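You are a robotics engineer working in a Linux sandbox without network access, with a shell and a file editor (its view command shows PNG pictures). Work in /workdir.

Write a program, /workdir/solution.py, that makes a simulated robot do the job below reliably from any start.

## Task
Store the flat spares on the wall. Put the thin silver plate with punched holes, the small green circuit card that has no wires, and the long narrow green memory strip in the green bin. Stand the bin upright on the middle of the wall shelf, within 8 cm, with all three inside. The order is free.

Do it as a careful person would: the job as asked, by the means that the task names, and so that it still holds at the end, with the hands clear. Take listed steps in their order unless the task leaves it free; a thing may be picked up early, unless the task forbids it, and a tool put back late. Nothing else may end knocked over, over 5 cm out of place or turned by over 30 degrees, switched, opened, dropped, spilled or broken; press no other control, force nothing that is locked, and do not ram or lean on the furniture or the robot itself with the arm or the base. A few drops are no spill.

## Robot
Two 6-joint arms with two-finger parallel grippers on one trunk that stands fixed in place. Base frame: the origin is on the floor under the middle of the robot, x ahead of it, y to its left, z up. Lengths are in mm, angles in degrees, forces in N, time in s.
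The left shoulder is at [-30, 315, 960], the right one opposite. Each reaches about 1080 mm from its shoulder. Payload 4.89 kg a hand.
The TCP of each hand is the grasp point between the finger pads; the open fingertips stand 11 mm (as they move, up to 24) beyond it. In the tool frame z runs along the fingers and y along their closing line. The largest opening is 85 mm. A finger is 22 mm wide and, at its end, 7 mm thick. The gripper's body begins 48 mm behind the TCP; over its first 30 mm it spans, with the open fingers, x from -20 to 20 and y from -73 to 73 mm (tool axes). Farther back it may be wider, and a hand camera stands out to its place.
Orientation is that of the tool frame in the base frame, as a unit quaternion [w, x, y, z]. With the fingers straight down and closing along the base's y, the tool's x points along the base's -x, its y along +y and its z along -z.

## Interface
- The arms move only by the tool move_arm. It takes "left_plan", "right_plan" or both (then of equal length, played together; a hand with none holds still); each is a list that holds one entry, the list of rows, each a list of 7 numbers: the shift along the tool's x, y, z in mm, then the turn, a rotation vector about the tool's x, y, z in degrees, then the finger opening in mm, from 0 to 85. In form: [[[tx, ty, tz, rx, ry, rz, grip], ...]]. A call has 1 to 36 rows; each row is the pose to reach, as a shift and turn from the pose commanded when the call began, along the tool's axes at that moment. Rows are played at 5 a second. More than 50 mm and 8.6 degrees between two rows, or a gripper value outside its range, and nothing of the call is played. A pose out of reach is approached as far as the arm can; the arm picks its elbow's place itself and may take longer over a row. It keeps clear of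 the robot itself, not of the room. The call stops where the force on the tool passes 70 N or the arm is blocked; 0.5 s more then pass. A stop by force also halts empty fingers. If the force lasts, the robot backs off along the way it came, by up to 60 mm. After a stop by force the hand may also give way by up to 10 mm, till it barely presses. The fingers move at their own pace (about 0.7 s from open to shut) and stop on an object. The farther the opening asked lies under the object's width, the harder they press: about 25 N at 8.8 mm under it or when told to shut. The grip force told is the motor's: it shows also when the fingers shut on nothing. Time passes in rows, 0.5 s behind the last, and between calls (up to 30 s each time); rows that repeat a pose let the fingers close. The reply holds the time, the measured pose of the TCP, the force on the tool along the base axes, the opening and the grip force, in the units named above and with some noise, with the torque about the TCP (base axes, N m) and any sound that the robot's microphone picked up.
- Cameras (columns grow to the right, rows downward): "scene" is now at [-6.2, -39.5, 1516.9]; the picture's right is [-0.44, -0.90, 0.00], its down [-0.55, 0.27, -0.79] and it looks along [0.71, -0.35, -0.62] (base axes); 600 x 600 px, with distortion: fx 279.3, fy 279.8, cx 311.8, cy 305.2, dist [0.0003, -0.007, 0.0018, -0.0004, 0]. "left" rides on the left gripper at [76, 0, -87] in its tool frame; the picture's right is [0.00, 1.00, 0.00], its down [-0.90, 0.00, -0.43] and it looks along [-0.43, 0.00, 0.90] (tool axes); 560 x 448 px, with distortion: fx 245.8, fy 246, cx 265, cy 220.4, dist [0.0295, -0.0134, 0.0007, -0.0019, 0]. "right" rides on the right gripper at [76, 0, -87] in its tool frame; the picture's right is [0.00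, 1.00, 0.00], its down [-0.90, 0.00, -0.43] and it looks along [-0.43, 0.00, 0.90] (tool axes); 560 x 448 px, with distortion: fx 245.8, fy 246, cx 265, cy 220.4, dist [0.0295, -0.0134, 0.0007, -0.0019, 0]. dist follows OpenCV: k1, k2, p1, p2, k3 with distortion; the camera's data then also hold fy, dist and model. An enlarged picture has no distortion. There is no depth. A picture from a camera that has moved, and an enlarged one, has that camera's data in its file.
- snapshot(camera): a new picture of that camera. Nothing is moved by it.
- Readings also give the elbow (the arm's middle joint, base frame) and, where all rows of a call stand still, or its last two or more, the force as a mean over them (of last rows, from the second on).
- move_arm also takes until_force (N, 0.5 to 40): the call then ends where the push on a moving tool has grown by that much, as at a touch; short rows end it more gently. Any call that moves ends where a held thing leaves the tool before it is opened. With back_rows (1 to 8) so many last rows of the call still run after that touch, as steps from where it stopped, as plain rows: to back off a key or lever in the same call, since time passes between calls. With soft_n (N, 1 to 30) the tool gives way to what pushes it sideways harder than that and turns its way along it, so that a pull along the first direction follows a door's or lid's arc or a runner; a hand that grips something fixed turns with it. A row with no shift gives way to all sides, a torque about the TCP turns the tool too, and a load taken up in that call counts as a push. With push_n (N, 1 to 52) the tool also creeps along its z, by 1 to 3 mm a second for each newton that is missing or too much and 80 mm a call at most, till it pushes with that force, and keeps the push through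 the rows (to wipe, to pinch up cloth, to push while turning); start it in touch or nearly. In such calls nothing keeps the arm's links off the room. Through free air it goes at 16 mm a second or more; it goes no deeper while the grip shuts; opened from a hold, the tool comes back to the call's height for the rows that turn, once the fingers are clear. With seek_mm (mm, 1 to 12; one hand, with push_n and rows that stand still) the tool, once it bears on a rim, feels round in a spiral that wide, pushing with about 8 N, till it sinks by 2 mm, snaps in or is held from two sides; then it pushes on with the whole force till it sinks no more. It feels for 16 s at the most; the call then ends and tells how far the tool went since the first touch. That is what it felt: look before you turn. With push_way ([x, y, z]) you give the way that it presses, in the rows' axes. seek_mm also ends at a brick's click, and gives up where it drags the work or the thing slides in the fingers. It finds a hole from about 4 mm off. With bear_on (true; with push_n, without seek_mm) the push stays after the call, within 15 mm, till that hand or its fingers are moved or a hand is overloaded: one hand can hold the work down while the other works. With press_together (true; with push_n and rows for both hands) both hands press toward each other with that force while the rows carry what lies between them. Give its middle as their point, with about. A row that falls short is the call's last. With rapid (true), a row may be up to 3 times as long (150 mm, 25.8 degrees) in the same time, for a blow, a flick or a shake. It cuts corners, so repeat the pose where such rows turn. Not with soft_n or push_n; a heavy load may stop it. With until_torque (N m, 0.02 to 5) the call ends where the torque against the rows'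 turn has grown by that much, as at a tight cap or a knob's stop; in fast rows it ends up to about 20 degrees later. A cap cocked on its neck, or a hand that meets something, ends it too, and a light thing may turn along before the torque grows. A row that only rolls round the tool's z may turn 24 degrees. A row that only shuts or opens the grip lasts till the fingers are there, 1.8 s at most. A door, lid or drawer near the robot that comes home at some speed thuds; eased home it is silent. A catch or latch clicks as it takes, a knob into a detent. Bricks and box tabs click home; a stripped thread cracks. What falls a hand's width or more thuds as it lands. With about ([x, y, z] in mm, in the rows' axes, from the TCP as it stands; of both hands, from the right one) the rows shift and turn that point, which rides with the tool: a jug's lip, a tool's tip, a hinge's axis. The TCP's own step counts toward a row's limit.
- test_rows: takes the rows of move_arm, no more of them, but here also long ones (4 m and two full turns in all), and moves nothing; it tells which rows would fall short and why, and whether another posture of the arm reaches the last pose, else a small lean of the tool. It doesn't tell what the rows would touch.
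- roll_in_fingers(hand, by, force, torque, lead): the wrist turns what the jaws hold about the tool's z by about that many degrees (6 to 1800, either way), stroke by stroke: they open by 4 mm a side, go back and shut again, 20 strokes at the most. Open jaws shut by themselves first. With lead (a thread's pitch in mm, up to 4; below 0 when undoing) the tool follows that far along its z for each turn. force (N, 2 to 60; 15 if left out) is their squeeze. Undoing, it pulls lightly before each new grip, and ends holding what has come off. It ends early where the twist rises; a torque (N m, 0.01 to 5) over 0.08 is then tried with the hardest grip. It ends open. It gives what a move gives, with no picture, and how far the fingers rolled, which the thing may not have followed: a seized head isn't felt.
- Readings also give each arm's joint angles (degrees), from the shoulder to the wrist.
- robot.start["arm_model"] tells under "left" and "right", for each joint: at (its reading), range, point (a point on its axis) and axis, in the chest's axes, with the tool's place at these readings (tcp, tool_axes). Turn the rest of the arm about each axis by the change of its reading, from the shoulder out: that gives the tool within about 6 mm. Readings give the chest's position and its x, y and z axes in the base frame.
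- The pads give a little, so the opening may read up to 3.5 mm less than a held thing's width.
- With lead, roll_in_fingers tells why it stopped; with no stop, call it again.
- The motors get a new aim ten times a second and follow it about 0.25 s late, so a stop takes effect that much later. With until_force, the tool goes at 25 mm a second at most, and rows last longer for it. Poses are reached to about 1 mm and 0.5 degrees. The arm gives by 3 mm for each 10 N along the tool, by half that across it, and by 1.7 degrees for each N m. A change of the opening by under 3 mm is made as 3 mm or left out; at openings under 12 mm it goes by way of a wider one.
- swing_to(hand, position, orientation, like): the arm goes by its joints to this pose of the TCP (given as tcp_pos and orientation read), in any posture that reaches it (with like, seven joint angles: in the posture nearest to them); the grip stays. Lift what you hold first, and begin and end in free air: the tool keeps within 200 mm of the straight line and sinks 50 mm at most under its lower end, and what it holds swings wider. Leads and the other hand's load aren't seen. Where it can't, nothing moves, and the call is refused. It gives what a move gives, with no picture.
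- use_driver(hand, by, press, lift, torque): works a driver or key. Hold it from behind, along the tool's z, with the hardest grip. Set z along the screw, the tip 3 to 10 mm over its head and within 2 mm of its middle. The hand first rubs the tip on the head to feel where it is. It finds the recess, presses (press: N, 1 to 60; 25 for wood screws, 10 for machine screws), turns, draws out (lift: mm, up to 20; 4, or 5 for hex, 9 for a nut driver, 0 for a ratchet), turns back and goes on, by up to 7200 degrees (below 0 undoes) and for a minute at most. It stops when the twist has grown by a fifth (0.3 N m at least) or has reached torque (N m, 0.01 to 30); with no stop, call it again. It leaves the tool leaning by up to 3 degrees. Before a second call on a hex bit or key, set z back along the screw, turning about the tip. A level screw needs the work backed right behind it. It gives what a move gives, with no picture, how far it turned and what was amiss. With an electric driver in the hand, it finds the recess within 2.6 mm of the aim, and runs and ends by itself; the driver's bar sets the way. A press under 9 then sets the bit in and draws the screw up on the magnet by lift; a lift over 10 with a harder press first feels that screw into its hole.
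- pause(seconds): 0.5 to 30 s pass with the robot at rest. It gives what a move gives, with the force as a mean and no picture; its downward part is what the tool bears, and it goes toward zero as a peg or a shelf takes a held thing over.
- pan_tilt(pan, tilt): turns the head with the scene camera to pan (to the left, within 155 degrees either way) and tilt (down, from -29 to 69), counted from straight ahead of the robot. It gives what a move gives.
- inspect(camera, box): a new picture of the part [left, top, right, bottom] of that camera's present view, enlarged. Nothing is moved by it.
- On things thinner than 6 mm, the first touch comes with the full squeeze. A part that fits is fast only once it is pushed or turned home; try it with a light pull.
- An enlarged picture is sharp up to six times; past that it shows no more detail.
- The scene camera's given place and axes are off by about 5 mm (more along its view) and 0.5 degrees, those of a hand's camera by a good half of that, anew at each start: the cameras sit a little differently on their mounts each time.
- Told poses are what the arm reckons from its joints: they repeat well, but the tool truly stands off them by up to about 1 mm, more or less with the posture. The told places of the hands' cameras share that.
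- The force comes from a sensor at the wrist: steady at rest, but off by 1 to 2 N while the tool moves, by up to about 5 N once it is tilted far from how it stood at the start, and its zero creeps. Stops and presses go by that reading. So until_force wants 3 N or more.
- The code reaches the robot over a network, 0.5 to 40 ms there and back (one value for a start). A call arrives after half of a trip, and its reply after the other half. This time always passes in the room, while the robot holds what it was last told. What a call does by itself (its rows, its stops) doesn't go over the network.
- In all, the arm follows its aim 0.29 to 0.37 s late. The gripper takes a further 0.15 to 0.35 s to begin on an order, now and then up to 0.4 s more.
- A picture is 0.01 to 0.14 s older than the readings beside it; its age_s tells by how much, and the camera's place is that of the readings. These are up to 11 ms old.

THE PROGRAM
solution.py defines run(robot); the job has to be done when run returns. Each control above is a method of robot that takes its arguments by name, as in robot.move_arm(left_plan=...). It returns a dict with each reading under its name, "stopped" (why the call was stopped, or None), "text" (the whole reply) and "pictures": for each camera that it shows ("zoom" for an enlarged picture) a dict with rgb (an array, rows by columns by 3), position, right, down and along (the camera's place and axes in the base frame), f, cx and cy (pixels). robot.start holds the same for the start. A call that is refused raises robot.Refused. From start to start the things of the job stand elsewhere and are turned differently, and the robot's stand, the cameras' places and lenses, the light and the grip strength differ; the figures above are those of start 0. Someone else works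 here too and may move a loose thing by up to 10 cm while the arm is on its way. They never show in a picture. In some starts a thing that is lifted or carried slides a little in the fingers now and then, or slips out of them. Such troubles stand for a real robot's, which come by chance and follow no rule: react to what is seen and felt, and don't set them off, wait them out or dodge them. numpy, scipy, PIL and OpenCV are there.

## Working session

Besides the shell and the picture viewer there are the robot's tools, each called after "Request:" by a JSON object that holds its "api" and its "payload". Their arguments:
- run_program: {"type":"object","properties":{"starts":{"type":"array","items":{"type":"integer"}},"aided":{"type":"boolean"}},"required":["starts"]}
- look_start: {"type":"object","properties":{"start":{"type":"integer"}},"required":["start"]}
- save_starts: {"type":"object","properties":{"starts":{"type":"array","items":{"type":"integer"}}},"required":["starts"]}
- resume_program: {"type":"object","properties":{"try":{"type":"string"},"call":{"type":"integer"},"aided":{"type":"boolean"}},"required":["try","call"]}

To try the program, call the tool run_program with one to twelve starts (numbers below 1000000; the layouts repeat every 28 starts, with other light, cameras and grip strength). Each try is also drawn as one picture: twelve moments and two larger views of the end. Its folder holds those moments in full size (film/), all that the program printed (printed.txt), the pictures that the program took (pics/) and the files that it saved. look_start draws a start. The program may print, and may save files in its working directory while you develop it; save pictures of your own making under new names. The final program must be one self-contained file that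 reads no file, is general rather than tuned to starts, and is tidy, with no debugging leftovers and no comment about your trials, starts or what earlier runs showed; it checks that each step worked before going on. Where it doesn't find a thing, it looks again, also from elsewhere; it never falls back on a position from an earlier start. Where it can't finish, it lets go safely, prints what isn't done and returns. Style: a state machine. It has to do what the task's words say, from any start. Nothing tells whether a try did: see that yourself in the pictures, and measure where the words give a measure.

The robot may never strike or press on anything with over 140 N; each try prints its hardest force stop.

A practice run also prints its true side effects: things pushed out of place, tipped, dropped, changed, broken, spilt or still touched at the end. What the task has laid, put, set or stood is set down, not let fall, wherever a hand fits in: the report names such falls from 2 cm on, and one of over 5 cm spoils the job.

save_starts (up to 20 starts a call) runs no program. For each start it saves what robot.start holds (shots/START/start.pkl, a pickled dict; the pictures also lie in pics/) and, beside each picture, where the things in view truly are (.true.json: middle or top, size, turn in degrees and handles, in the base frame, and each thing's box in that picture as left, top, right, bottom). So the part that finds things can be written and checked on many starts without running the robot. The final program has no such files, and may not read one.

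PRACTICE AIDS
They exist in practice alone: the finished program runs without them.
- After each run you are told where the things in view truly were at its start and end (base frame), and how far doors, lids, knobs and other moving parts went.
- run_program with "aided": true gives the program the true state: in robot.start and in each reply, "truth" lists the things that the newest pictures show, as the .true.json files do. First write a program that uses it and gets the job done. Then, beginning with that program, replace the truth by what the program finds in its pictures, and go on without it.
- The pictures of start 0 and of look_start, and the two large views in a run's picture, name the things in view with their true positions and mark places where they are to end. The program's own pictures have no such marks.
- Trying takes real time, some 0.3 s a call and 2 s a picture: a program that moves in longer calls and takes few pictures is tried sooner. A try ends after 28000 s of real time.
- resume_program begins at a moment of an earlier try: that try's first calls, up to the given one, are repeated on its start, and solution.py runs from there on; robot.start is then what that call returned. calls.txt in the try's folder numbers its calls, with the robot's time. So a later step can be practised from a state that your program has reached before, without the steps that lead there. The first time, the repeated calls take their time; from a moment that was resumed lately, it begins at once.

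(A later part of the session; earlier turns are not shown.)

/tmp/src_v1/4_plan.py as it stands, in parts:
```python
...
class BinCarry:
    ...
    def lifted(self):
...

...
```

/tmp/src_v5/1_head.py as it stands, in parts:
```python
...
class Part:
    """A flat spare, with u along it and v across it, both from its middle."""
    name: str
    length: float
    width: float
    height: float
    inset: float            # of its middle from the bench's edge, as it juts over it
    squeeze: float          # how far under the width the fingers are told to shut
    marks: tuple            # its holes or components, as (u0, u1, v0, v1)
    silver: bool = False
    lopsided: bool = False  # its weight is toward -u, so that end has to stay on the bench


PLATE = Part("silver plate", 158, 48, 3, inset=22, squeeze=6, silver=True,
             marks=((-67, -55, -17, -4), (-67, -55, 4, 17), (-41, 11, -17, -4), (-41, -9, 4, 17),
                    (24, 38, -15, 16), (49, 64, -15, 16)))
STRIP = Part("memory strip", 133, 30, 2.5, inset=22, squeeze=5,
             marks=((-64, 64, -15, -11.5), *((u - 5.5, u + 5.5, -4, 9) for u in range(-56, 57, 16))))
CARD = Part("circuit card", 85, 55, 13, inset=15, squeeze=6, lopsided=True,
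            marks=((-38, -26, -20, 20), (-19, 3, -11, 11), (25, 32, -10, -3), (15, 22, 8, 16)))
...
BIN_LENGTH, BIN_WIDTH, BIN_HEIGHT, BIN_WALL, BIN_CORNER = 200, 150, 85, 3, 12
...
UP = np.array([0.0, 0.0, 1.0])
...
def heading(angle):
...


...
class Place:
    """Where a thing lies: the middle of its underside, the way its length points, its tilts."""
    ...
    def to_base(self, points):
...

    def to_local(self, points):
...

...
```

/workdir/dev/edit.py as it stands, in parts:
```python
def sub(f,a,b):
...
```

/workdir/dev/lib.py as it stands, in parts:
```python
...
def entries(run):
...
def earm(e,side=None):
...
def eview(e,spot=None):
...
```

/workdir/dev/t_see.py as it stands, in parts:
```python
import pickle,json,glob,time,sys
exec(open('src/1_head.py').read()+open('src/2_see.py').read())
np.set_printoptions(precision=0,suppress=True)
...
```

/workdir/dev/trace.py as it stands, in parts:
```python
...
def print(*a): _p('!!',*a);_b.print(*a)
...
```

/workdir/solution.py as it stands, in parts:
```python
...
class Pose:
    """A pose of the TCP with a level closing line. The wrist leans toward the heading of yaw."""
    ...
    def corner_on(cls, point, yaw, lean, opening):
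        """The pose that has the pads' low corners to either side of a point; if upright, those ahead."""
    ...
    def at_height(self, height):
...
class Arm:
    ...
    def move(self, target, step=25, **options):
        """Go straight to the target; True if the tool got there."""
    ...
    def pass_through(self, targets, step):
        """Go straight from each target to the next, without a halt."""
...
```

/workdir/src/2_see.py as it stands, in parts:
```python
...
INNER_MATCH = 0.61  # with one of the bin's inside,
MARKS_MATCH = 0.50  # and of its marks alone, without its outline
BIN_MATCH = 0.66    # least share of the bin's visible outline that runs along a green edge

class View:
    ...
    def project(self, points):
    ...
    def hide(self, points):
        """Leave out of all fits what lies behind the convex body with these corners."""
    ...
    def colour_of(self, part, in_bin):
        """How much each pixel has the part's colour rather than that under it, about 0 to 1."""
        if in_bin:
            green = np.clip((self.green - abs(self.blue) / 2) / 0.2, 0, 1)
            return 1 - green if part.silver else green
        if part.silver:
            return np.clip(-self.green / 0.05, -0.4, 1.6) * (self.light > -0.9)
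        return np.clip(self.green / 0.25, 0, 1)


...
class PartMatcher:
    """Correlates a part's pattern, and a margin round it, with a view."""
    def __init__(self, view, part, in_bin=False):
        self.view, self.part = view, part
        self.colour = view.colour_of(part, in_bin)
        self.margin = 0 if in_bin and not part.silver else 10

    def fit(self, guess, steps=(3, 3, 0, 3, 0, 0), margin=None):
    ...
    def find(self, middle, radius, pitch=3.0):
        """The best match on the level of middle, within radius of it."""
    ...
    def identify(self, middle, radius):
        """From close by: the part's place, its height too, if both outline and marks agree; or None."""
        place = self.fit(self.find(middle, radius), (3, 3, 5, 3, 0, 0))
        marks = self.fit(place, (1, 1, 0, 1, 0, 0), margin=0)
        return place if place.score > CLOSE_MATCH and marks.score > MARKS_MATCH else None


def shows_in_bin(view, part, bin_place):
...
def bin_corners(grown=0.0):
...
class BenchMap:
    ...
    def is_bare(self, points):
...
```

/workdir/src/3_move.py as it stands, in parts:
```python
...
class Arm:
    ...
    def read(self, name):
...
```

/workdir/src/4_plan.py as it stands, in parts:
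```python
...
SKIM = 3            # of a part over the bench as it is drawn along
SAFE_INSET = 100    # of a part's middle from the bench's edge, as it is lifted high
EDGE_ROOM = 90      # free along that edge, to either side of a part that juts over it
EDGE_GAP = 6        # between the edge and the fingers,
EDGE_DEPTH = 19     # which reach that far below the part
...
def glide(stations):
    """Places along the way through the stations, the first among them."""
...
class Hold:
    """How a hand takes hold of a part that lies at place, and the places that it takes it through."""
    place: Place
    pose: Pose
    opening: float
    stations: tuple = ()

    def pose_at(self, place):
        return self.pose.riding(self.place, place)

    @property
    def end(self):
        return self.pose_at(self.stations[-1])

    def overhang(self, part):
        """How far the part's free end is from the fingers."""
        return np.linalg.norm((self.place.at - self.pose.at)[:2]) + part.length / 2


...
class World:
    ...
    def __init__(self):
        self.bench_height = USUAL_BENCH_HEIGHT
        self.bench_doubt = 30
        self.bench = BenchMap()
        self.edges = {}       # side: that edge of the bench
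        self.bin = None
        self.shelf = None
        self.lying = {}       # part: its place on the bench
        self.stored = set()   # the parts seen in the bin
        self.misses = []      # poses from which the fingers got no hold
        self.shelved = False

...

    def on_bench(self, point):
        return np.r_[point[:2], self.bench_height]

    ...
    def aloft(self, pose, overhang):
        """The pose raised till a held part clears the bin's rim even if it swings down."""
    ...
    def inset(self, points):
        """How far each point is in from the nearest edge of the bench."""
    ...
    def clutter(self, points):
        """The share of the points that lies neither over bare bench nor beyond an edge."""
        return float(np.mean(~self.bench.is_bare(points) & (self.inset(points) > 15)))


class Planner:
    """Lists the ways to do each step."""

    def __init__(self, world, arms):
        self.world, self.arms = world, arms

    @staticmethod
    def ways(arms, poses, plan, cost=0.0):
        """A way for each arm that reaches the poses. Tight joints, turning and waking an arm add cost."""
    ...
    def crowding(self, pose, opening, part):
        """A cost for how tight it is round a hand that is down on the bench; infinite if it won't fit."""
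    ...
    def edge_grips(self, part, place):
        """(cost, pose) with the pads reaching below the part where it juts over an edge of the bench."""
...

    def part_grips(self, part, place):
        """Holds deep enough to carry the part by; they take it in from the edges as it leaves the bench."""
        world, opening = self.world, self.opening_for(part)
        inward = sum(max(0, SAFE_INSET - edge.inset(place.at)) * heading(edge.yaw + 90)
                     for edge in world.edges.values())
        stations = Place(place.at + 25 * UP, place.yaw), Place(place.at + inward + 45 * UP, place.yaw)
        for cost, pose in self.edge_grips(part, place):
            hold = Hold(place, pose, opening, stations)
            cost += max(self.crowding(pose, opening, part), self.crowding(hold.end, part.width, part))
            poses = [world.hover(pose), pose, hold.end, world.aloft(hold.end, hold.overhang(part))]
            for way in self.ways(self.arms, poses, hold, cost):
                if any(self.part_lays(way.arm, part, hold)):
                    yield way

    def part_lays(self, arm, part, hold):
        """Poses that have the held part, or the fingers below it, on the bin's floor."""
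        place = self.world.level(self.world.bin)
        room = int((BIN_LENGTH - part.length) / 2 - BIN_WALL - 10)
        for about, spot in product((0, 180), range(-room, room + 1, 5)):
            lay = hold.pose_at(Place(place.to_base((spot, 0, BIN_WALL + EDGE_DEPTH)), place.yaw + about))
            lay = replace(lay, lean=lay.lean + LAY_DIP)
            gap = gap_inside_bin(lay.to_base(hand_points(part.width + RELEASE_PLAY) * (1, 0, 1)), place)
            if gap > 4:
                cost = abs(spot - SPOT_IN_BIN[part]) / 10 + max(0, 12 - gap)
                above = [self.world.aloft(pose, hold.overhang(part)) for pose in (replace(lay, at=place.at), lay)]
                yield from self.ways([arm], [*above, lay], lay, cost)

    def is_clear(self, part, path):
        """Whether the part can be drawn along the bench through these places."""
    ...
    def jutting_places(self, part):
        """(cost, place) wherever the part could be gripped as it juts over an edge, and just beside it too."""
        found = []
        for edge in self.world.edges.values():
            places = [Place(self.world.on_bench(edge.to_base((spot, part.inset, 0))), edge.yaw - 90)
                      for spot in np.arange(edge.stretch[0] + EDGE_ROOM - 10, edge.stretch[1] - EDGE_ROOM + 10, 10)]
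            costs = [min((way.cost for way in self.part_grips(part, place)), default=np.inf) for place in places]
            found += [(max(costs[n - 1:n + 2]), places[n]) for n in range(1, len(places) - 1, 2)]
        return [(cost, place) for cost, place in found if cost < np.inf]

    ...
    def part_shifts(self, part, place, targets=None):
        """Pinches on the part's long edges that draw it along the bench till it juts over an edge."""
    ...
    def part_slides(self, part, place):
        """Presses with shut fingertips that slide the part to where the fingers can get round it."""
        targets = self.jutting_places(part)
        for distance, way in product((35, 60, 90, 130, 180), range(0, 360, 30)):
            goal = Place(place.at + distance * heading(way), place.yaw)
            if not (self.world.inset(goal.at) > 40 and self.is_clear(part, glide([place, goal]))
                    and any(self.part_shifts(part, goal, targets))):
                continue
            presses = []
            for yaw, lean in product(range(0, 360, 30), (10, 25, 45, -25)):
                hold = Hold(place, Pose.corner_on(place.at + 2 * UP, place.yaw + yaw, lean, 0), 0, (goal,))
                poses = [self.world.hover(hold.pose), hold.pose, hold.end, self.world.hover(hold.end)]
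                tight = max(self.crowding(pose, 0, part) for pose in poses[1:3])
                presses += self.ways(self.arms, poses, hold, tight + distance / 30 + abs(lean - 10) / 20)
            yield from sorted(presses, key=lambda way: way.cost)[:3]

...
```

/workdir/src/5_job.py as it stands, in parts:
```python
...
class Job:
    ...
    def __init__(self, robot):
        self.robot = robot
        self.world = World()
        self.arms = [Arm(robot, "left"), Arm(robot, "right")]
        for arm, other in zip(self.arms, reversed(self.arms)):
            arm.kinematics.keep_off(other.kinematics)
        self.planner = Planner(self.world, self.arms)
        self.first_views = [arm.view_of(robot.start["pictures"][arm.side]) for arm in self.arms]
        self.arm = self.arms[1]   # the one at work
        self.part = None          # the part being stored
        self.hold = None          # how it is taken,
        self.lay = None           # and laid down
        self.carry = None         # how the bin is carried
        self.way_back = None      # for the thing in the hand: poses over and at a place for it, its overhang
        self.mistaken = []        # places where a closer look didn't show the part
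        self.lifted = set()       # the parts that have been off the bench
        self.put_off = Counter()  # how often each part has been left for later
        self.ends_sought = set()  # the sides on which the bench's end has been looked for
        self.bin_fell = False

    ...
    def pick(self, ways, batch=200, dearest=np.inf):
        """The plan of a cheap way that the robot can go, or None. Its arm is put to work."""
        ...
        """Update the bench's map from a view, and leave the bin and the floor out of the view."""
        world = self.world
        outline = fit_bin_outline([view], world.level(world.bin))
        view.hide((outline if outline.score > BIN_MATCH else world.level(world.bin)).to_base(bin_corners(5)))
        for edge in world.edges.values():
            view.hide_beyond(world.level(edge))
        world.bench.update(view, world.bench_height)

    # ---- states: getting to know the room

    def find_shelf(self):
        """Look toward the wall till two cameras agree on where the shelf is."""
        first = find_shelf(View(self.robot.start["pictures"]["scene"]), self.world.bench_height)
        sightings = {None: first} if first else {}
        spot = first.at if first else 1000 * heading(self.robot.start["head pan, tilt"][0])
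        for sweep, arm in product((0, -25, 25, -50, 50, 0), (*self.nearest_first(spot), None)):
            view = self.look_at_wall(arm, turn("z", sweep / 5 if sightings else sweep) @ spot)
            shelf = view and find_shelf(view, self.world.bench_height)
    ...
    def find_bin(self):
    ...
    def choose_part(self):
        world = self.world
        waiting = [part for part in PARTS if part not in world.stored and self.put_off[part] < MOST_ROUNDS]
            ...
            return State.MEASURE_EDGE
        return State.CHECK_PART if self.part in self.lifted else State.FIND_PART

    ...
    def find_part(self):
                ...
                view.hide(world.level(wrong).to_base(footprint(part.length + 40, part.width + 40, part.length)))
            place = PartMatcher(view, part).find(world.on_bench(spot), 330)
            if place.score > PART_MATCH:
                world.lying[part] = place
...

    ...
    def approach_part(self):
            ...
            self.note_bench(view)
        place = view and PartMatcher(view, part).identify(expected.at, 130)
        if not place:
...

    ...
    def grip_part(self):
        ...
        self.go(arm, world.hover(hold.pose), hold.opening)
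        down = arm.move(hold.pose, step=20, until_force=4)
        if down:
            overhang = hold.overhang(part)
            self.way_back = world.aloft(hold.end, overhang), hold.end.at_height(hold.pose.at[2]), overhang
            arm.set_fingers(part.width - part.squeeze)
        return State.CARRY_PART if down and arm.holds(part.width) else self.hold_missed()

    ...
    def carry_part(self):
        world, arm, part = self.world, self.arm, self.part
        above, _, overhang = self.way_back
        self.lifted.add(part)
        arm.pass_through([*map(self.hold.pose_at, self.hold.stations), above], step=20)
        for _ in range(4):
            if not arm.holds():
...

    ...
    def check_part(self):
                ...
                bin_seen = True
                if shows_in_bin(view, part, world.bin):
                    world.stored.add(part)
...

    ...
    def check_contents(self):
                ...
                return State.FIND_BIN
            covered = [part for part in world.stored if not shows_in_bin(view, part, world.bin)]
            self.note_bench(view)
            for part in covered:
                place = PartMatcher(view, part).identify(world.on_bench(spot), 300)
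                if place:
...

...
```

Request:
{"api": "run_program", "payload": {"starts": [2022,2023,2024,2025,2026,2027,31415,27182,16180,57721,69314,14142]}}

```text
start 2022: the program ran to its end; ended at 304 s after 135 calls; force stops 0; side effects: none; picture: runs/029_start2022/film.png
truly, at the start (base frame, mm): port plate middle [443.0, 155.0, 761.0], turned 135.0 degrees; board bin middle [430.0, -170.0, 802.0], turned 0.0 degrees; scrap card middle [465.0, -406.0, 766.0], turned -105.0 degrees; memory module middle [333.0, -500.0, 761.0], turned -67.0 degrees; parts shelf top [900.0, -180.0, 1198.0], turned -90.0 degrees
truly, at the end (base frame, mm): port plate middle [906.0, -184.0, 1203.0], turned 1.0 degrees; board bin middle [905.0, -186.0, 1240.0], turned 1.0 degrees; scrap card middle [908.0, -154.0, 1214.0], turned -88.0 degrees; memory module middle [906.0, -194.0, 1206.0], turned -88.0 degrees
truly, parts that move: supply rocker switch turns from -11 (shut) to 11 (open) degrees: -11 at the start, -11 to -11 on the way, -11 at the end
Done: all three spares are in the bin on the shelf.
findS surv chooP measE apprP shifP apprP apprP shifP apprP gripP carrP layP checP chooP measE apprP shifP apprP gripP carrP layP checP chooP measE apprP shifP apprP gripP carrP layP checP chooP checC apprB gripB carrB stanB checB fini

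start 2023: the program ran to its end; ended at 370 s after 171 calls; force stops 0; side effects: none; picture: runs/029_start2023/film.png
truly, at the start (base frame, mm): port plate middle [442.0, 84.0, 761.0], turned 128.0 degrees; board bin middle [430.0, -170.0, 802.0], turned 0.0 degrees; scrap card middle [449.0, -399.0, 766.0], turned -23.0 degrees; memory module middle [345.0, -406.0, 761.0], turned 63.0 degrees; parts shelf top [900.0, -180.0, 1198.0], turned -90.0 degrees
truly, at the end (base frame, mm): port plate middle [887.0, -194.0, 1203.0], turned -6.0 degrees; board bin middle [898.0, -180.0, 1240.0], turned 0.0 degrees; scrap card middle [908.0, -234.0, 1212.0], turned -91.0 degrees; memory module middle [889.0, -206.0, 1206.0], turned 87.0 degrees
truly, parts that move: supply rocker switch turns from -11 (shut) to 11 (open) degrees: -11 at the start, -11 to -11 on the way, -11 at the end; compact computer power key slides from 0 (shut) to 3 (open) mm: -0 at the start, -0 to -0 on the way, -0 at the end
Done: all three spares are in the bin on the shelf.
findS surv chooP measE apprP shifP apprP shifP apprP gripP carrP layP checP chooP measE apprP findE apprP shifP apprP shifP apprP gripP carrP layP checP chooP measE apprP shifP apprP shifP apprP shifP apprP gripP carrP layP checP chooP checC apprB gripB carrB stanB checB fini

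start 2024: the program ran to its end; ended at 577 s after 345 calls; force stops 0; side effects: none; picture: runs/029_start2024/film.png
truly, at the start (base frame, mm): port plate middle [860.0, -181.0, 761.0], turned 142.0 degrees; board bin middle [608.0, -353.0, 802.0], turned -45.0 degrees; scrap card middle [385.0, -445.0, 766.0], turned -7.0 degrees; memory module middle [254.0, -623.0, 761.0], turned -46.0 degrees; parts shelf top [934.0, -693.0, 1198.0], turned -135.0 degrees
truly, at the end (base frame, mm): port plate middle [946.0, -689.0, 1203.0], turned 134.0 degrees; board bin middle [937.0, -694.0, 1240.0], turned -45.0 degrees; scrap card middle [319.0, -694.0, 765.0], turned -14.0 degrees; memory module middle [930.0, -702.0, 1206.0], turned -135.0 degrees; parts shelf top [934.0, -693.0, 1198.0], turned -135.0 degrees
truly, parts that move: supply rocker switch turns from -11 (shut) to 11 (open) degrees: -11 at the start, -11 to -11 on the way, -11 at the end; supply fan wheel turns from 0 (shut) to 360 (open) degrees: 0 at the start, 0 to 0 on the way, 0 at the end; compact computer power key slides from 0 (shut) to 3 (open) mm: -0 at the start, -0 to -0 on the way, -0 at the end
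The circuit card slipped out of the fingers.
The circuit card is nowhere to be seen; it is left for later.
The circuit card is nowhere to be seen; it is left for later.
The circuit card is nowhere to be seen; it is left for later.
The circuit card is nowhere to be seen; it is given up.
Not done: the circuit card wasn't seen in the bin
findS surv chooP measE apprP findP measE apprP shifP apprP gripP carrP layP checP chooP measE apprP findE apprP shifP apprP apprP shifP apprP gripP carrP layP checP chooP measE apprP shifP apprP shifP apprP shifP apprP gripP carrP findP measE apprP findP measE apprP findP chooP checP findP measE apprP findP measE apprP findP chooP checP findP measE apprP findP measE apprP findP chooP checP findP measE apprP findP measE apprP findP chooP checC apprB gripB carrB stanB checB fini

start 2025: the program ran to its end; ended at 304 s after 143 calls; force stops 0; side effects: none; picture: runs/029_start2025/film.png
truly, at the start (base frame, mm): port plate middle [815.0, -119.0, 761.0], turned 162.0 degrees; board bin middle [608.0, -353.0, 802.0], turned -45.0 degrees; scrap card middle [419.0, -637.0, 766.0], turned 46.0 degrees; memory module middle [381.0, -457.0, 761.0], turned 76.0 degrees; parts shelf top [934.0, -693.0, 1198.0], turned -135.0 degrees
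truly, at the end (base frame, mm): port plate middle [931.0, -696.0, 1203.0], turned -45.0 degrees; board bin middle [933.0, -693.0, 1240.0], turned -45.0 degrees; scrap card middle [912.0, -715.0, 1214.0], turned 45.0 degrees; memory module middle [943.0, -684.0, 1206.0], turned 46.0 degrees; parts shelf top [934.0, -693.0, 1198.0], turned -135.0 degrees
truly, parts that move: supply rocker switch turns from -11 (shut) to 11 (open) degrees: -11 at the start, -11 to -11 on the way, -11 at the end; supply fan wheel turns from 0 (shut) to 360 (open) degrees: 0 at the start, 0 to 0 on the way, 0 at the end
Done: all three spares are in the bin on the shelf.
findS surv chooP findP measE apprP shifP apprP shifP apprP gripP carrP layP checP chooP measE apprP shifP apprP gripP carrP layP checP chooP measE apprP shifP apprP gripP carrP layP checP chooP checC apprB gripB carrB stanB checB fini

start 2026: the program ran to its end; ended at 812 s after 427 calls; force stops 0; side effects: none; picture: runs/029_start2026/film.png
truly, at the start (base frame, mm): port plate middle [426.0, 142.0, 761.0], turned -38.0 degrees; board bin middle [430.0, -170.0, 802.0], turned 0.0 degrees; scrap card middle [332.0, -596.0, 766.0], turned 18.0 degrees; memory module middle [329.0, -466.0, 761.0], turned -57.0 degrees; parts shelf top [900.0, -180.0, 1198.0], turned -90.0 degrees
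truly, at the end (base frame, mm): port plate middle [909.0, -175.0, 1203.0], turned 1.0 degrees; board bin middle [907.0, -185.0, 1240.0], turned 1.0 degrees; scrap card middle [326.0, -868.0, 183.0], turned 105.0 degrees; memory module middle [911.0, -201.0, 1206.0], turned 91.0 degrees
truly, parts that move: supply rocker switch turns from -11 (shut) to 11 (open) degrees: -11 at the start, -11 to -11 on the way, -11 at the end; shift key slides from 0 (shut) to 4 (open) mm: -0 at the start, -0 to -0 on the way, -0 at the end; caps key slides from 0 (shut) to 4 (open) mm: -0 at the start, -0 to -0 on the way, -0 at the end; tab key slides from 0 (shut) to 4 (open) mm: -0 at the start, -0 to -0 on the way, -0 at the end; tick key slides from 0 (shut) to 4 (open) mm: -0 at the start, -0 to -0 on the way, -0 at the end; ctrl key slides from 0 (shut) to 4 (open) mm: -0 at the start, -0 to -0 on the way, -0 at the end; sys key slides from 0 (shut) to 4 (open) mm: -0 at the start, -0 to -0 on the way, -0 at the end; a key slides from 0 (shut) to 4 (open) mm: -0 at the start, -0 to -0 on the way, -0 at the end
The circuit card slipped out of the fingers.
The circuit card is nowhere to be seen; it is left for later.
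The circuit card is nowhere to be seen; it is left for later.
The circuit card is nowhere to be seen; it is left for later.
The circuit card is nowhere to be seen; it is given up.
Not done: the circuit card wasn't seen in the bin
findS surv chooP measE apprP shifP apprP gripP carrP layP checP chooP measE apprP shifP apprP gripP carrP layP checP chooP measE apprP findE apprP shifP apprP gripP carrP findP chooP checP findP measE apprP findP measE apprP findP measE apprP findP chooP checP findP measE apprP findP measE apprP findP measE apprP findP chooP checP findP measE apprP findP measE apprP findP measE apprP findP chooP checC apprB gripB carrB stanB checB fini

start 2027: the program ran to its end; ended at 376 s after 176 calls; force stops 0; side effects: none; picture: runs/029_start2027/film.png
truly, at the start (base frame, mm): port plate middle [849.0, -128.0, 761.0], turned 118.0 degrees; board bin middle [608.0, -353.0, 802.0], turned -45.0 degrees; scrap card middle [417.0, -662.0, 766.0], turned -128.0 degrees; memory module middle [314.0, -498.0, 761.0], turned -91.0 degrees; parts shelf top [934.0, -693.0, 1198.0], turned -135.0 degrees
truly, at the end (base frame, mm): port plate middle [935.0, -693.0, 1203.0], turned -45.0 degrees; board bin middle [936.0, -692.0, 1240.0], turned -45.0 degrees; scrap card middle [914.0, -714.0, 1214.0], turned 45.0 degrees; memory module middle [945.0, -683.0, 1206.0], turned -135.0 degrees; parts shelf top [934.0, -693.0, 1198.0], turned -135.0 degrees
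truly, parts that move: supply rocker switch turns from -11 (shut) to 11 (open) degrees: -11 at the start, -11 to -11 on the way, -11 at the end; supply fan wheel turns from 0 (shut) to 360 (open) degrees: 0 at the start, 0 to 0 on the way, 0 at the end; scrap scale tare button slides from 0 (shut) to 2 (open) mm: -0 at the start, -0 to -0 on the way, -0 at the end
The silver plate slipped out of the fingers.
Done: all three spares are in the bin on the shelf.
findS surv chooP measE apprP shifP apprP apprP shifP apprP shifP apprP gripP carrP findP measE apprP shifP apprP gripP carrP layP checP chooP measE apprP shifP apprP gripP carrP layP checP chooP measE apprP shifP apprP gripP carrP layP checP chooP checC apprB gripB carrB stanB checB fini

start 31415: the program ran to its end; ended at 354 s after 160 calls; force stops 0; side effects: none; picture: runs/029_start31415/film.png
truly, at the start (base frame, mm): port plate middle [423.0, 122.0, 761.0], turned 80.0 degrees; board bin middle [380.0, -120.0, 802.0], turned 0.0 degrees; scrap card middle [428.0, -467.0, 766.0], turned 154.0 degrees; memory module middle [362.0, -360.0, 761.0], turned -54.0 degrees; parts shelf top [850.0, -130.0, 1198.0], turned -90.0 degrees
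truly, at the end (base frame, mm): port plate middle [843.0, -121.0, 1203.0], turned 1.0 degrees; board bin middle [843.0, -127.0, 1240.0], turned 1.0 degrees; scrap card middle [840.0, -94.0, 1211.0], turned -90.0 degrees; memory module middle [839.0, -141.0, 1215.0], turned -87.0 degrees
truly, parts that move: supply rocker switch turns from -11 (shut) to 11 (open) degrees: -11 at the start, -11 to -11 on the way, -11 at the end; ctrl key slides from 0 (shut) to 4 (open) mm: -0 at the start, -0 to -0 on the way, -0 at the end; compact computer power key slides from 0 (shut) to 3 (open) mm: -0 at the start, -0 to -0 on the way, -0 at the end
The memory strip lies where no hand gets at it; it is left for later.
Done: all three spares are in the bin on the shelf.
findS surv chooP measE apprP shifP apprP apprP shifP apprP gripP carrP layP checP chooP measE apprP findE apprP chooP measE apprP shifP apprP gripP carrP layP checP chooP measE apprP shifP apprP gripP carrP layP checP chooP checC apprB gripB carrB stanB checB fini

start 27182: the program ran to its end; ended at 315 s after 140 calls; force stops 0; side effects: none; picture: runs/029_start27182/film.png
truly, at the start (base frame, mm): port plate middle [363.0, 217.0, 761.0], turned 46.0 degrees; board bin middle [380.0, -120.0, 802.0], turned 0.0 degrees; scrap card middle [295.0, -557.0, 766.0], turned 68.0 degrees; memory module middle [345.0, -386.0, 761.0], turned 146.0 degrees; parts shelf top [850.0, -130.0, 1198.0], turned -90.0 degrees
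truly, at the end (base frame, mm): port plate middle [856.0, -125.0, 1203.0], turned 0.0 degrees; board bin middle [856.0, -130.0, 1240.0], turned 0.0 degrees; scrap card middle [857.0, -98.0, 1214.0], turned -90.0 degrees; memory module middle [858.0, -141.0, 1206.0], turned 91.0 degrees
truly, parts that move: supply rocker switch turns from -11 (shut) to 11 (open) degrees: -11 at the start, -11 to -11 on the way, -11 at the end; shift key slides from 0 (shut) to 4 (open) mm: -0 at the start, -0 to -0 on the way, -0 at the end; caps key slides from 0 (shut) to 4 (open) mm: -0 at the start, -0 to -0 on the way, -0 at the end; tab key slides from 0 (shut) to 4 (open) mm: -0 at the start, -0 to -0 on the way, -0 at the end; tick key slides from 0 (shut) to 4 (open) mm: -0 at the start, -0 to -0 on the way, -0 at the end; compact computer power key slides from 0 (shut) to 3 (open) mm: -0 at the start, -0 to -0 on the way, -0 at the end
Done: all three spares are in the bin on the shelf.
findS surv chooP measE apprP shifP apprP gripP carrP layP checP chooP measE apprP findE apprP shifP apprP gripP carrP layP checP chooP measE apprP shifP apprP shifP apprP gripP carrP layP checP chooP checC apprB gripB carrB stanB checB fini

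start 16180: the program ran to its end; ended at 404 s after 195 calls; force stops 0; side effects: none; picture: runs/029_start16180/film.png
truly, at the start (base frame, mm): port plate middle [775.0, -86.0, 761.0], turned -120.0 degrees; board bin middle [608.0, -353.0, 802.0], turned -45.0 degrees; scrap card middle [453.0, -471.0, 766.0], turned -109.0 degrees; memory module middle [380.0, -414.0, 761.0], turned -137.0 degrees; parts shelf top [934.0, -693.0, 1198.0], turned -135.0 degrees
truly, at the end (base frame, mm): port plate middle [941.0, -689.0, 1203.0], turned 133.0 degrees; board bin middle [937.0, -690.0, 1240.0], turned -45.0 degrees; scrap card middle [909.0, -717.0, 1214.0], turned -136.0 degrees; memory module middle [939.0, -683.0, 1206.0], turned 44.0 degrees; parts shelf top [934.0, -693.0, 1198.0], turned -135.0 degrees
truly, parts that move: supply rocker switch turns from -11 (shut) to 11 (open) degrees: -11 at the start, -11 to -11 on the way, -11 at the end; ctrl key slides from 0 (shut) to 4 (open) mm: -0 at the start, -0 to -0 on the way, -0 at the end; shift key slides from 0 (shut) to 4 (open) mm: -0 at the start, -0 to -0 on the way, -0 at the end; caps key slides from 0 (shut) to 4 (open) mm: -0 at the start, -0 to -0 on the way, -0 at the end; tab key slides from 0 (shut) to 4 (open) mm: -0 at the start, -0 to -0 on the way, -0 at the end; compact computer power key slides from 0 (shut) to 3 (open) mm: -0 at the start, -0 to -0 on the way, -0 at the end; esc key slides from 0 (shut) to 4 (open) mm: -0 at the start, -0 to -0 on the way, -0 at the end
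The memory strip slipped out of the fingers.
Done: all three spares are in the bin on the shelf.
findS surv chooP findP measE apprP shifP apprP gripP carrP layP checP chooP measE apprP findE apprP shifP apprP gripP carrP findP measE apprP shifP apprP gripP carrP layP checP chooP measE apprP shifP apprP findP measE apprP shifP apprP shifP apprP gripP carrP layP checP chooP checC apprB gripB carrB stanB checB fini

start 57721: the program ran to its end; ended at 330 s after 153 calls; force stops 0; side effects: none; picture: runs/029_start57721/film.png
truly, at the start (base frame, mm): port plate middle [349.0, 171.0, 761.0], turned -138.0 degrees; board bin middle [380.0, -120.0, 802.0], turned 0.0 degrees; scrap card middle [389.0, -461.0, 766.0], turned 56.0 degrees; memory module middle [277.0, -315.0, 761.0], turned -104.0 degrees; parts shelf top [850.0, -130.0, 1198.0], turned -90.0 degrees
truly, at the end (base frame, mm): port plate middle [853.0, -128.0, 1203.0], turned 179.0 degrees; board bin middle [854.0, -127.0, 1240.0], turned 0.0 degrees; scrap card middle [854.0, -168.0, 1211.0], turned -91.0 degrees; memory module middle [855.0, -117.0, 1214.0], turned -91.0 degrees; parts shelf top [850.0, -130.0, 1198.0], turned -90.0 degrees
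truly, parts that move: supply rocker switch turns from -11 (shut) to 11 (open) degrees: -11 at the start, -11 to -11 on the way, -11 at the end; scrap scale tare button slides from 0 (shut) to 2 (open) mm: -0 at the start, -0 to -0 on the way, -0 at the end; ctrl key slides from 0 (shut) to 4 (open) mm: -0 at the start, -0 to -0 on the way, -0 at the end; shift key slides from 0 (shut) to 4 (open) mm: -0 at the start, -0 to -0 on the way, -0 at the end; sys key slides from 0 (shut) to 4 (open) mm: -0 at the start, -0 to -0 on the way, -0 at the end; caps key slides from 0 (shut) to 4 (open) mm: -0 at the start, -0 to -0 on the way, -0 at the end; tab key slides from 0 (shut) to 4 (open) mm: -0 at the start, -0 to -0 on the way, -0 at the end; tick key slides from 0 (shut) to 4 (open) mm: -0 at the start, -0 to -0 on the way, -0 at the end
The memory strip lies where no hand gets at it; it is left for later.
Done: all three spares are in the bin on the shelf.
findS surv chooP measE apprP shifP apprP apprP shifP apprP gripP carrP layP checP chooP measE apprP findE apprP chooP measE apprP shifP apprP gripP carrP layP checP chooP measE apprP shifP apprP gripP carrP layP checP chooP checC apprB gripB carrB stanB checB fini

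start 69314: the program ran to its end; ended at 333 s after 154 calls; force stops 0; side effects: none; picture: runs/029_start69314/film.png
truly, at the start (base frame, mm): port plate middle [315.0, 266.0, 761.0], turned 87.0 degrees; board bin middle [380.0, -120.0, 802.0], turned 0.0 degrees; scrap card middle [316.0, -560.0, 766.0], turned -155.0 degrees; memory module middle [373.0, -382.0, 761.0], turned 1.0 degrees; parts shelf top [850.0, -130.0, 1198.0], turned -90.0 degrees
truly, at the end (base frame, mm): port plate middle [854.0, -131.0, 1203.0], turned 1.0 degrees; board bin middle [854.0, -131.0, 1240.0], turned 0.0 degrees; memory module middle [857.0, -123.0, 1206.0], turned 89.0 degrees
truly, parts that move: supply rocker switch turns from -11 (shut) to 11 (open) degrees: -11 at the start, -11 to -11 on the way, -11 at the end; scrap scale tare button slides from 0 (shut) to 2 (open) mm: -0 at the start, -0 to -0 on the way, -0 at the end; supply fan wheel turns from 0 (shut) to 360 (open) degrees: 0 at the start, 0 to 0 on the way, 0 at the end; ctrl key slides from 0 (shut) to 4 (open) mm: -0 at the start, -0 to -0 on the way, -0 at the end; shift key slides from 0 (shut) to 4 (open) mm: -0 at the start, -0 to -0 on the way, -0 at the end; caps key slides from 0 (shut) to 4 (open) mm: -0 at the start, -0 to -0 on the way, -0 at the end; tab key slides from 0 (shut) to 4 (open) mm: -0 at the start, -0 to -0 on the way, -0 at the end; tick key slides from 0 (shut) to 4 (open) mm: -0 at the start, -0 to -0 on the way, -0 at the end
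Done: all three spares are in the bin on the shelf.
findS surv chooP measE apprP shifP apprP gripP apprP apprP shifP apprP gripP carrP layP checP chooP measE apprP findE apprP shifP apprP gripP carrP layP checP chooP measE apprP shifP apprP gripP carrP layP checP chooP checC apprB gripB carrB stanB checB fini

start 14142: the program ran to its end; ended at 277 s after 127 calls; force stops 0; side effects: none; picture: runs/029_start14142/film.png
truly, at the start (base frame, mm): port plate middle [406.0, 2.0, 761.0], turned -120.0 degrees; board bin middle [380.0, -220.0, 802.0], turned 0.0 degrees; scrap card middle [454.0, -533.0, 766.0], turned -139.0 degrees; memory module middle [406.0, -666.0, 761.0], turned -13.0 degrees; parts shelf top [850.0, -230.0, 1198.0], turned -90.0 degrees
truly, at the end (base frame, mm): port plate middle [845.0, -233.0, 1203.0], turned 0.0 degrees; board bin middle [846.0, -231.0, 1240.0], turned 0.0 degrees; scrap card middle [847.0, -199.0, 1214.0], turned -90.0 degrees; memory module middle [847.0, -243.0, 1206.0], turned -90.0 degrees
truly, parts that move: ctrl key slides from 0 (shut) to 4 (open) mm: -0 at the start, -0 to -0 on the way, -0 at the end; shift key slides from 0 (shut) to 4 (open) mm: -0 at the start, -0 to -0 on the way, -0 at the end; caps key slides from 0 (shut) to 4 (open) mm: -0 at the start, -0 to -0 on the way, -0 at the end; tab key slides from 0 (shut) to 4 (open) mm: -0 at the start, -0 to -0 on the way, -0 at the end; tick key slides from 0 (shut) to 4 (open) mm: -0 at the start, -0 to -0 on the way, -0 at the end; esc key slides from 0 (shut) to 4 (open) mm: -0 at the start, -0 to -0 on the way, -0 at the end; sys key slides from 0 (shut) to 4 (open) mm: -0 at the start, -0 to -0 on the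 way, -0 at the end; a key slides from 0 (shut) to 4 (open) mm: -0 at the start, -0 to -0 on the way, -0 at the end
Done: all three spares are in the bin on the shelf.
findS surv chooP measE apprP shifP apprP gripP carrP layP checP chooP measE apprP findE apprP shifP apprP gripP carrP layP checP chooP measE apprP shifP apprP gripP carrP layP checP chooP checC apprB gripB carrB stanB checB fini
```

```bash
cd /workdir && for s in 2024 2026; do grep -n "slipped" -B9 -A16 runs/029_start$s/trace.txt | grep -v fit_bin | cut -c1-160; echo; done; cat > /tmp/v1.py <<'EOF'
exec(open('/workdir/dev/lib.py').read())
es=list(entries('runs/029_start2024'))
i=[k for k,e in enumerate(es) if e['state'].startswith('find_part circuit')][0]
T=[]
for e in (es[i],es[i+2]):
    v=eview(e);im=cv2.imread(e['file']+'.png');x,y=v.project(np.array([319,-694,765.])).astype(int)
    T.append(im if not T else cv2.resize(im[y-56:y+56,x-70:x+70],None,fx=4,fy=4,interpolation=cv2.INTER_CUBIC));print(e['n'],e['file'])
cv2.imwrite('/tmp/v1.png',np.hstack(T))
EOF
python3 /tmp/v1.py
```

```text
209-    fit circuit card [198.5, -704.0, 752.6] yaw 225.7 score 0.77
210-    identify circuit card [198.5, -704.1, 752.6] yaw 225.7 score 0.86
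211-== grip_part circuit card cpu 40
212-     139 t299.5 r n2 [173.8, -728.7, 920.3] F[0.5, 0.7, -0.4] w71.3/0.0
213-     140 t306.7 r n9 [174.5, -728.5, 762.0] F[-0.2, 0.7, -0.1] w71.3/0.0
214-     141 t309.0 r n3 [174.5, -728.6, 762.1] F[-0.4, 0.7, 2.5] w55.2/20.0
215-== carry_part circuit card cpu 40
216-     142 t312.2 r n16 [236.0, -668.4, 922.6] F[0.0, 0.7, -0.2] w48.8/0.1 stopped in row 14 (right hand): the held thing left the tool; the commanded
217:!! The circuit card slipped out of the fingers.
218-== find_part circuit card cpu 40
219-     144 t315.1 r n11 [285.6, -662.1, 1040.4] F[-0.1, 1.3, 0.1] w84.7/0.1
220-     145 snapshot #25
222-    find_bin  none
224-    find circuit card [319.5, -692.7, 760.3] yaw 346.0 score 0.75
225-== measure_edge circuit card cpu 41
226-     147 t318.5 r n8 [292.9, -408.5, 1010.0] F[0.4, 2.0, 0.5] w84.7/0.0
227-     148 snapshot #26
228-    find_edge  [495.8, -250.7, 760.3] yaw -135.3 score 0.13 stretch [135.0, 370.0]
229-== approach_part circuit card cpu 41
230-     150 t322.4 r n9 [315.6, -691.6, 919.9] F[-0.4, 2.1, -0.3] w84.7/0.1
231-     151 snapshot #27
233-    fit circuit card [319.0, -692.9, 763.9] yaw 346.0 score 0.21

154-    fit circuit card [393.9, -698.6, 752.4] yaw 270.5 score 0.79
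155-    identify circuit card [393.9, -698.8, 752.4] yaw 270.2 score 0.87
156-== grip_part circuit card cpu 25
157-     100 t221.5 r n2 [393.8, -739.6, 920.2] F[-0.2, -0.5, -0.1] w70.8/0.1
158-     101 t228.8 r n9 [394.7, -739.4, 760.9] F[-0.6, -0.2, 0.6] w70.8/0.2
159-     102 t230.6 r n3 [394.7, -739.4, 761.2] F[-1.0, 0.0, 1.1] w55.2/13.1
160-== carry_part circuit card cpu 25
161-     103 t233.7 r n16 [393.6, -658.0, 921.2] F[-0.6, -0.9, -0.1] w49.2/0.0 stopped in row 14 (right hand): the held thing left the tool; the commanded
162:!! The circuit card slipped out of the fingers.
163-== find_part circuit card cpu 25
164-     105 t236.9 r n13 [425.6, -620.6, 1039.6] F[0.7, 0.7, 0.6] w85.2/0.2 heard: thud
165-     106 snapshot #19
168-    find circuit card [602.0, -538.0, 759.8] yaw 9.4 score 0.10
169-     108 t239.8 r n6 [498.9, -468.9, 1040.0] F[0.3, 0.6, 0.6] w85.2/0.1
170-     109 snapshot #20
173-    find circuit card [593.1, -358.4, 759.8] yaw 81.0 score 0.23
174-     111 t243.4 r n9 [498.0, -189.5, 1040.8] F[0.4, 0.7, 0.1] w85.2/0.1
175-     112 snapshot #21
178-    find circuit card [624.0, -253.6, 759.8] yaw 231.7 score 0.22

145 runs/029_start2024/pics/177_right
151 runs/029_start2024/pics/183_right
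```

View /tmp/v1.png

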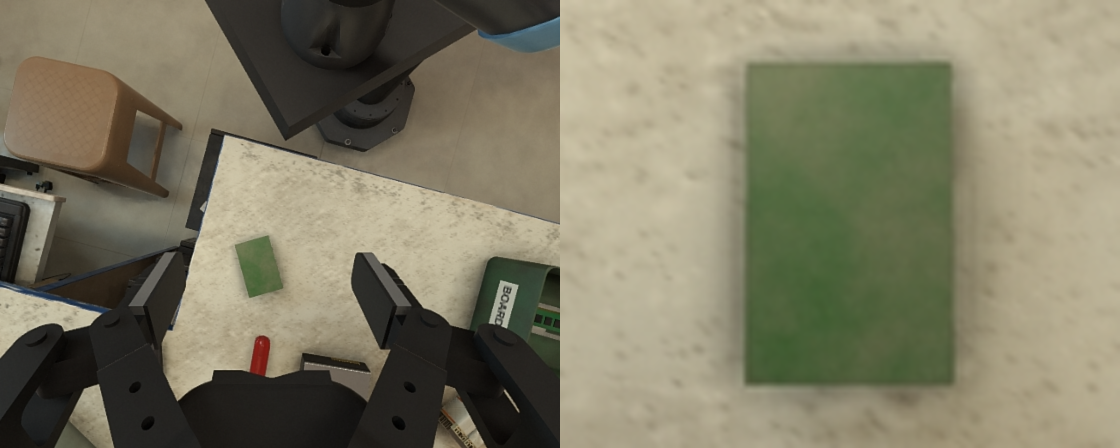

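```bash
cd /workdir && cp -r src /tmp/src_v6 && cat > /tmp/e7.py <<'EOF'
exec(open('/workdir/dev/edit.py').read())
sub('1_head.py','''    lopsided: bool = False  # its weight is toward -u, so that end has to stay on the bench
''','''    lopsided: bool = False  # its weight is toward -u, so that end has to stay on the bench

    @property
    def underside(self):
        """The part as it looks upside down: holes show mirrored, components not at all."""
        return replace(self, marks=tuple((u0, u1, -v1, -v0) for u0, u1, v0, v1 in self.marks if self.silver))
''')
sub('2_see.py','''MARKS_MATCH = 0.50  # and of its marks alone, without its outline
''','''MARKS_MATCH = 0.50  # of its marks alone, without its outline,
PLAIN_MATCH = 0.85  # and of its outline where it shows no marks
''')
sub('2_see.py','''        if in_bin:
            green =''','''        if in_bin and not part.marks:
            return np.clip(self.green * np.exp(self.light) / 0.1, 0, 1)
        if in_bin:
            green =''')
sub('2_see.py','self.margin = 0 if in_bin and not part.silver else 10','self.margin = 0 if in_bin and part.marks and not part.silver else 10')
sub('2_see.py','''        marks = self.fit(place, (1, 1, 0, 1, 0, 0), margin=0)
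''','''        if not self.part.marks:  # a board of another size would fit only at a wrong height
            level = abs(place.at[2] - middle[2] - self.part.height / 2) < 22
            return place if place.score > PLAIN_MATCH and level else None
        marks = self.fit(place, (1, 1, 0, 1, 0, 0), margin=0)
''')
# planner
sub('4_plan.py','''SAFE_INSET = 100    # of a part's middle from the bench's edge, as it is lifted high
''','''SAFE_INSET = 100    # least distance of a part's middle from the bench's edge, as it is lifted high,
FALL_ROOM = 170     # and how far all round it the bench should then be bare
''')
sub('4_plan.py','''    stations: tuple = ()

''','''    stations: tuple = ()
    depth: float = 0.0  # how far the fingers reach below the part

''')
sub('4_plan.py','''        self.stored = set()   # the parts seen in the bin
''','''        self.faces = {}       # part: itself or its underside, as it was last seen
        self.lifted = set()   # the parts that have been off the bench
        self.stored = set()   # the parts seen in the bin
''')
sub('4_plan.py','''    def on_bench(self, point):
''','''    def possible_faces(self, part):
        return (part, part.underside) if part in self.lifted else (part,)

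    def is_propped(self, part):
        """Whether the part lies upside down on tall components, so that the fingers get below its board."""
        return part.height > 10 and self.faces.get(part) == part.underside

    def on_bench(self, point):
''')
sub('4_plan.py','''        return float(np.mean(~self.bench.is_bare(points) & (self.inset(points) > 15)))
''','''        return float(np.mean(~self.bench.is_bare(points) & (self.inset(points) > 15)))

    def openness(self, spot):
        """The share of bare bench round a spot, what is near it counting most."""
        points = np.array([spot + reach * heading(angle) for reach in np.linspace(FALL_ROOM / 6, FALL_ROOM, 6)
                           for angle in range(0, 360, 15)])
        beside_bin = np.any(abs(self.bin.to_local(points)[:, :2]) > (BIN_LENGTH / 2, BIN_WIDTH / 2), axis=1)
        return float(np.mean(self.bench.is_bare(points) & beside_bin & (self.inset(points) > 0)))
''')
sub('4_plan.py','''    def part_grips(self, part, place):
''','''    def propped_grips(self, part, place):
        """(cost, pose) with the pads at the middle of a board that is well off the bench."""
        for about, lean in product((0, 180), (0, 12, -12, 25)):
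            yield abs(lean) / 4, Pose.corner_on(place.at + 2 * UP, place.yaw + about, lean, part.width)

    def part_grips(self, part, place):
''')
sub('4_plan.py','''        for cost, pose in self.edge_grips(part, place):
            hold = Hold(place, pose, opening, stations)
''','''        grips, depth = (self.propped_grips, 0) if world.is_propped(part) else (self.edge_grips, EDGE_DEPTH)
        for cost, pose in grips(part, place):
            hold = Hold(place, pose, opening, stations, depth)
''')
sub('4_plan.py','''    def part_lays(self, arm, part, hold):
''','''    def part_lifts(self, arm, part, hold):
        """The hold with its last station moved to where the part, should it fall, finds the most bare bench."""
        world, (first, last) = self.world, hold.stations
        for distance, way in [(0, 0), *product((35, 70, 105), range(0, 360, 30))]:
            goal = Place(last.at + distance * heading(way), last.yaw)
            moved = replace(hold, stations=(first, goal))
            if world.inset(goal.at) > SAFE_INSET - 1 and self.is_clear(part, glide([hold.place, world.level(goal)])):
                cost = 30 * (1 - world.openness(goal.at)) + max(0, FALL_ROOM - world.inset(goal.at)) / 10
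                cost += distance / 70 + self.crowding(moved.end, part.width, part)
                yield from self.ways([arm], [moved.end, world.aloft(moved.end, hold.overhang(part))], moved, cost)

    def part_lays(self, arm, part, hold):
''')
sub('4_plan.py','BIN_WALL + EDGE_DEPTH)), place.yaw','BIN_WALL + hold.depth)), place.yaw')
sub('4_plan.py','''        for edge in self.world.edges.values():
            places = [''','''        for edge in () if self.world.is_propped(part) else self.world.edges.values():
            places = [''')
sub('4_plan.py','''                    and any(self.part_shifts(part, goal, targets))):
''','''                    and (any(self.part_grips(part, goal)) or any(self.part_shifts(part, goal, targets)))):
''')
# job
sub('5_job.py','''        self.lifted = set()       # the parts that have been off the bench
''','')
sub('5_job.py','self.part in self.lifted','self.part in world.lifted')
sub('5_job.py','''    # ---- states: getting to know the room
''','''    def identify(self, view, part, middle, radius):
        """The part's place on the bench in a view from close by, or None. Notes which face is up."""
        for face in self.world.possible_faces(part):
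            place = PartMatcher(view, face).identify(middle, radius)
            if place:
                self.world.faces[part] = face
                return place
        return None

    # ---- states: getting to know the room
''')
sub('5_job.py','''            place = PartMatcher(view, part).find(world.on_bench(spot), 330)
''','''            fits = [PartMatcher(view, face).find(world.on_bench(spot), 330) for face in world.possible_faces(part)]
            place = max(fits, key=lambda fit: fit.score)
''')
sub('5_job.py','view and PartMatcher(view, part).identify(expected.at, 130)','view and self.identify(view, part, expected.at, 130)')
sub('5_job.py','PartMatcher(view, part).identify(world.on_bench(spot), 300)','self.identify(view, part, world.on_bench(spot), 300)')
sub('5_job.py','if shows_in_bin(view, part, world.bin):','if shows_in_bin(view, world.faces[part], world.bin):')
sub('5_job.py','if not shows_in_bin(view, part, world.bin)]','if not shows_in_bin(view, world.faces[part], world.bin)]')
sub('5_job.py','''        down = arm.move(hold.pose, step=20, until_force=4)
        if down:
            overhang = hold.overhang(part)
            self.way_back = world.aloft(hold.end, overhang), hold.end.at_height(hold.pose.at[2]), overhang
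''','''        down = arm.move(hold.pose, step=20, until_force=4)
        if down:
            self.way_back = hold.pose, hold.pose, 0
''')
sub('5_job.py','''        above, _, overhang = self.way_back
        self.lifted.add(part)
        arm.pass_through([*map(self.hold.pose_at, self.hold.stations), above], step=20)
''','''        hold, overhang = self.pick(self.planner.part_lifts(arm, part, self.hold)) or self.hold, self.hold.overhang(part)
        above = world.aloft(hold.end, overhang)
        self.way_back = above, hold.end.at_height(hold.pose.at[2]), overhang
        world.lifted.add(part)
        arm.pass_through([*map(hold.pose_at, hold.stations), above], step=20)
''')
EOF
python3 /tmp/e7.py; ./build.sh final; python3 dev/lint.py solution.py
cat > /tmp/pl.py <<'EOF'
exec(open('/workdir/dev/lib.py').read())
from multiprocessing import Pool
def one(e):
    a=earm(e);spot=np.r_[a.pose.at[:2],760];v=eview(e,spot);o=[]
    b=find_bin(v,760)
    if b and b.score>.6: v.hide(b.to_base(bin_corners(5)))
    for p in (CARD,STRIP):
        m=PartMatcher(v,p.underside);f=m.fit(m.find(spot,160),(3,3,5,3,0,0))
        if f.score>0.7: o.append(f"{e['file'][5:-10]} {e['n']} {p.name} {f.at} {f.score:.2f}")
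    return o
E=[];seen=set()
for run,n0 in (('runs/029_start2024',143),('runs/029_start2026',104),('runs/026_start135',200),('runs/026_start1003',150)):
    for e in entries(run):
        if e['n']>n0 and e['state'].startswith('approach_part'):
            k=(run,tuple((earm(e).pose.at/25).round()))
            if k not in seen: seen.add(k);E.append(e)
cv2.setNumThreads(1)
with Pool(2) as p:
    for o in p.imap(one,E):
        for x in o: print(x)
EOF
python3 /tmp/pl.py | sort -k9 | tail -25
```

```text
1690 solution.py
long []
026_start1003/pic 164 circuit card [730.2 220.6 707.1] 0.75
026_start1003/pic 173 circuit card [732.5 223.1 720.3] 0.75
026_start1003/pic 198 circuit card [710.9 221.7 707.3] 0.75
026_start1003/pic 331 circuit card [667.  210.6 720.6] 0.75
026_start1003/pics 260 circuit card [766.8 216.1 726.6] 0.74
026_start1003/pics 321 circuit card [708.8 204.  714.9] 0.74
026_start135/pic 234 circuit card [727.6 213.5 721.2] 0.74
026_start135/pic 243 circuit card [716.7 214.8 710.4] 0.75
026_start135/pic 252 circuit card [660.  213.8 720.6] 0.75
026_start135/pic 297 circuit card [671.5 212.4 723.2] 0.73
026_start135/pic 324 circuit card [670.7 223.6 721.4] 0.74
026_start135/pic 376 circuit card [648.6 210.5 723.1] 0.74
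026_start135/pic 596 circuit card [717.4 218.4 709.4] 0.75
026_start135/pic 621 circuit card [711.6 208.  718.8] 0.74
026_start135/pics 403 circuit card [759.9 218.8 723.7] 0.75
029_start2026/pic 155 circuit card [750.2 221.  734.7] 0.75
029_start2026/pic 170 circuit card [750.6 218.6 734.3] 0.75
029_start2026/pic 197 circuit card [712.5 225.7 718.6] 0.75
029_start2026/pics 291 circuit card [698.4 228.1 771.5] 0.71
029_start2026/pics 386 circuit card [639.3 215.8 696.4] 0.75
026_start135/pic 349 circuit card [670.2 208.5 725. ] 0.74
026_start1003/pic 296 circuit card [732.5 225.  720. ] 0.75
029_start2024/pics 151 circuit card [ 317.9 -692.3  768.5] 0.94
```

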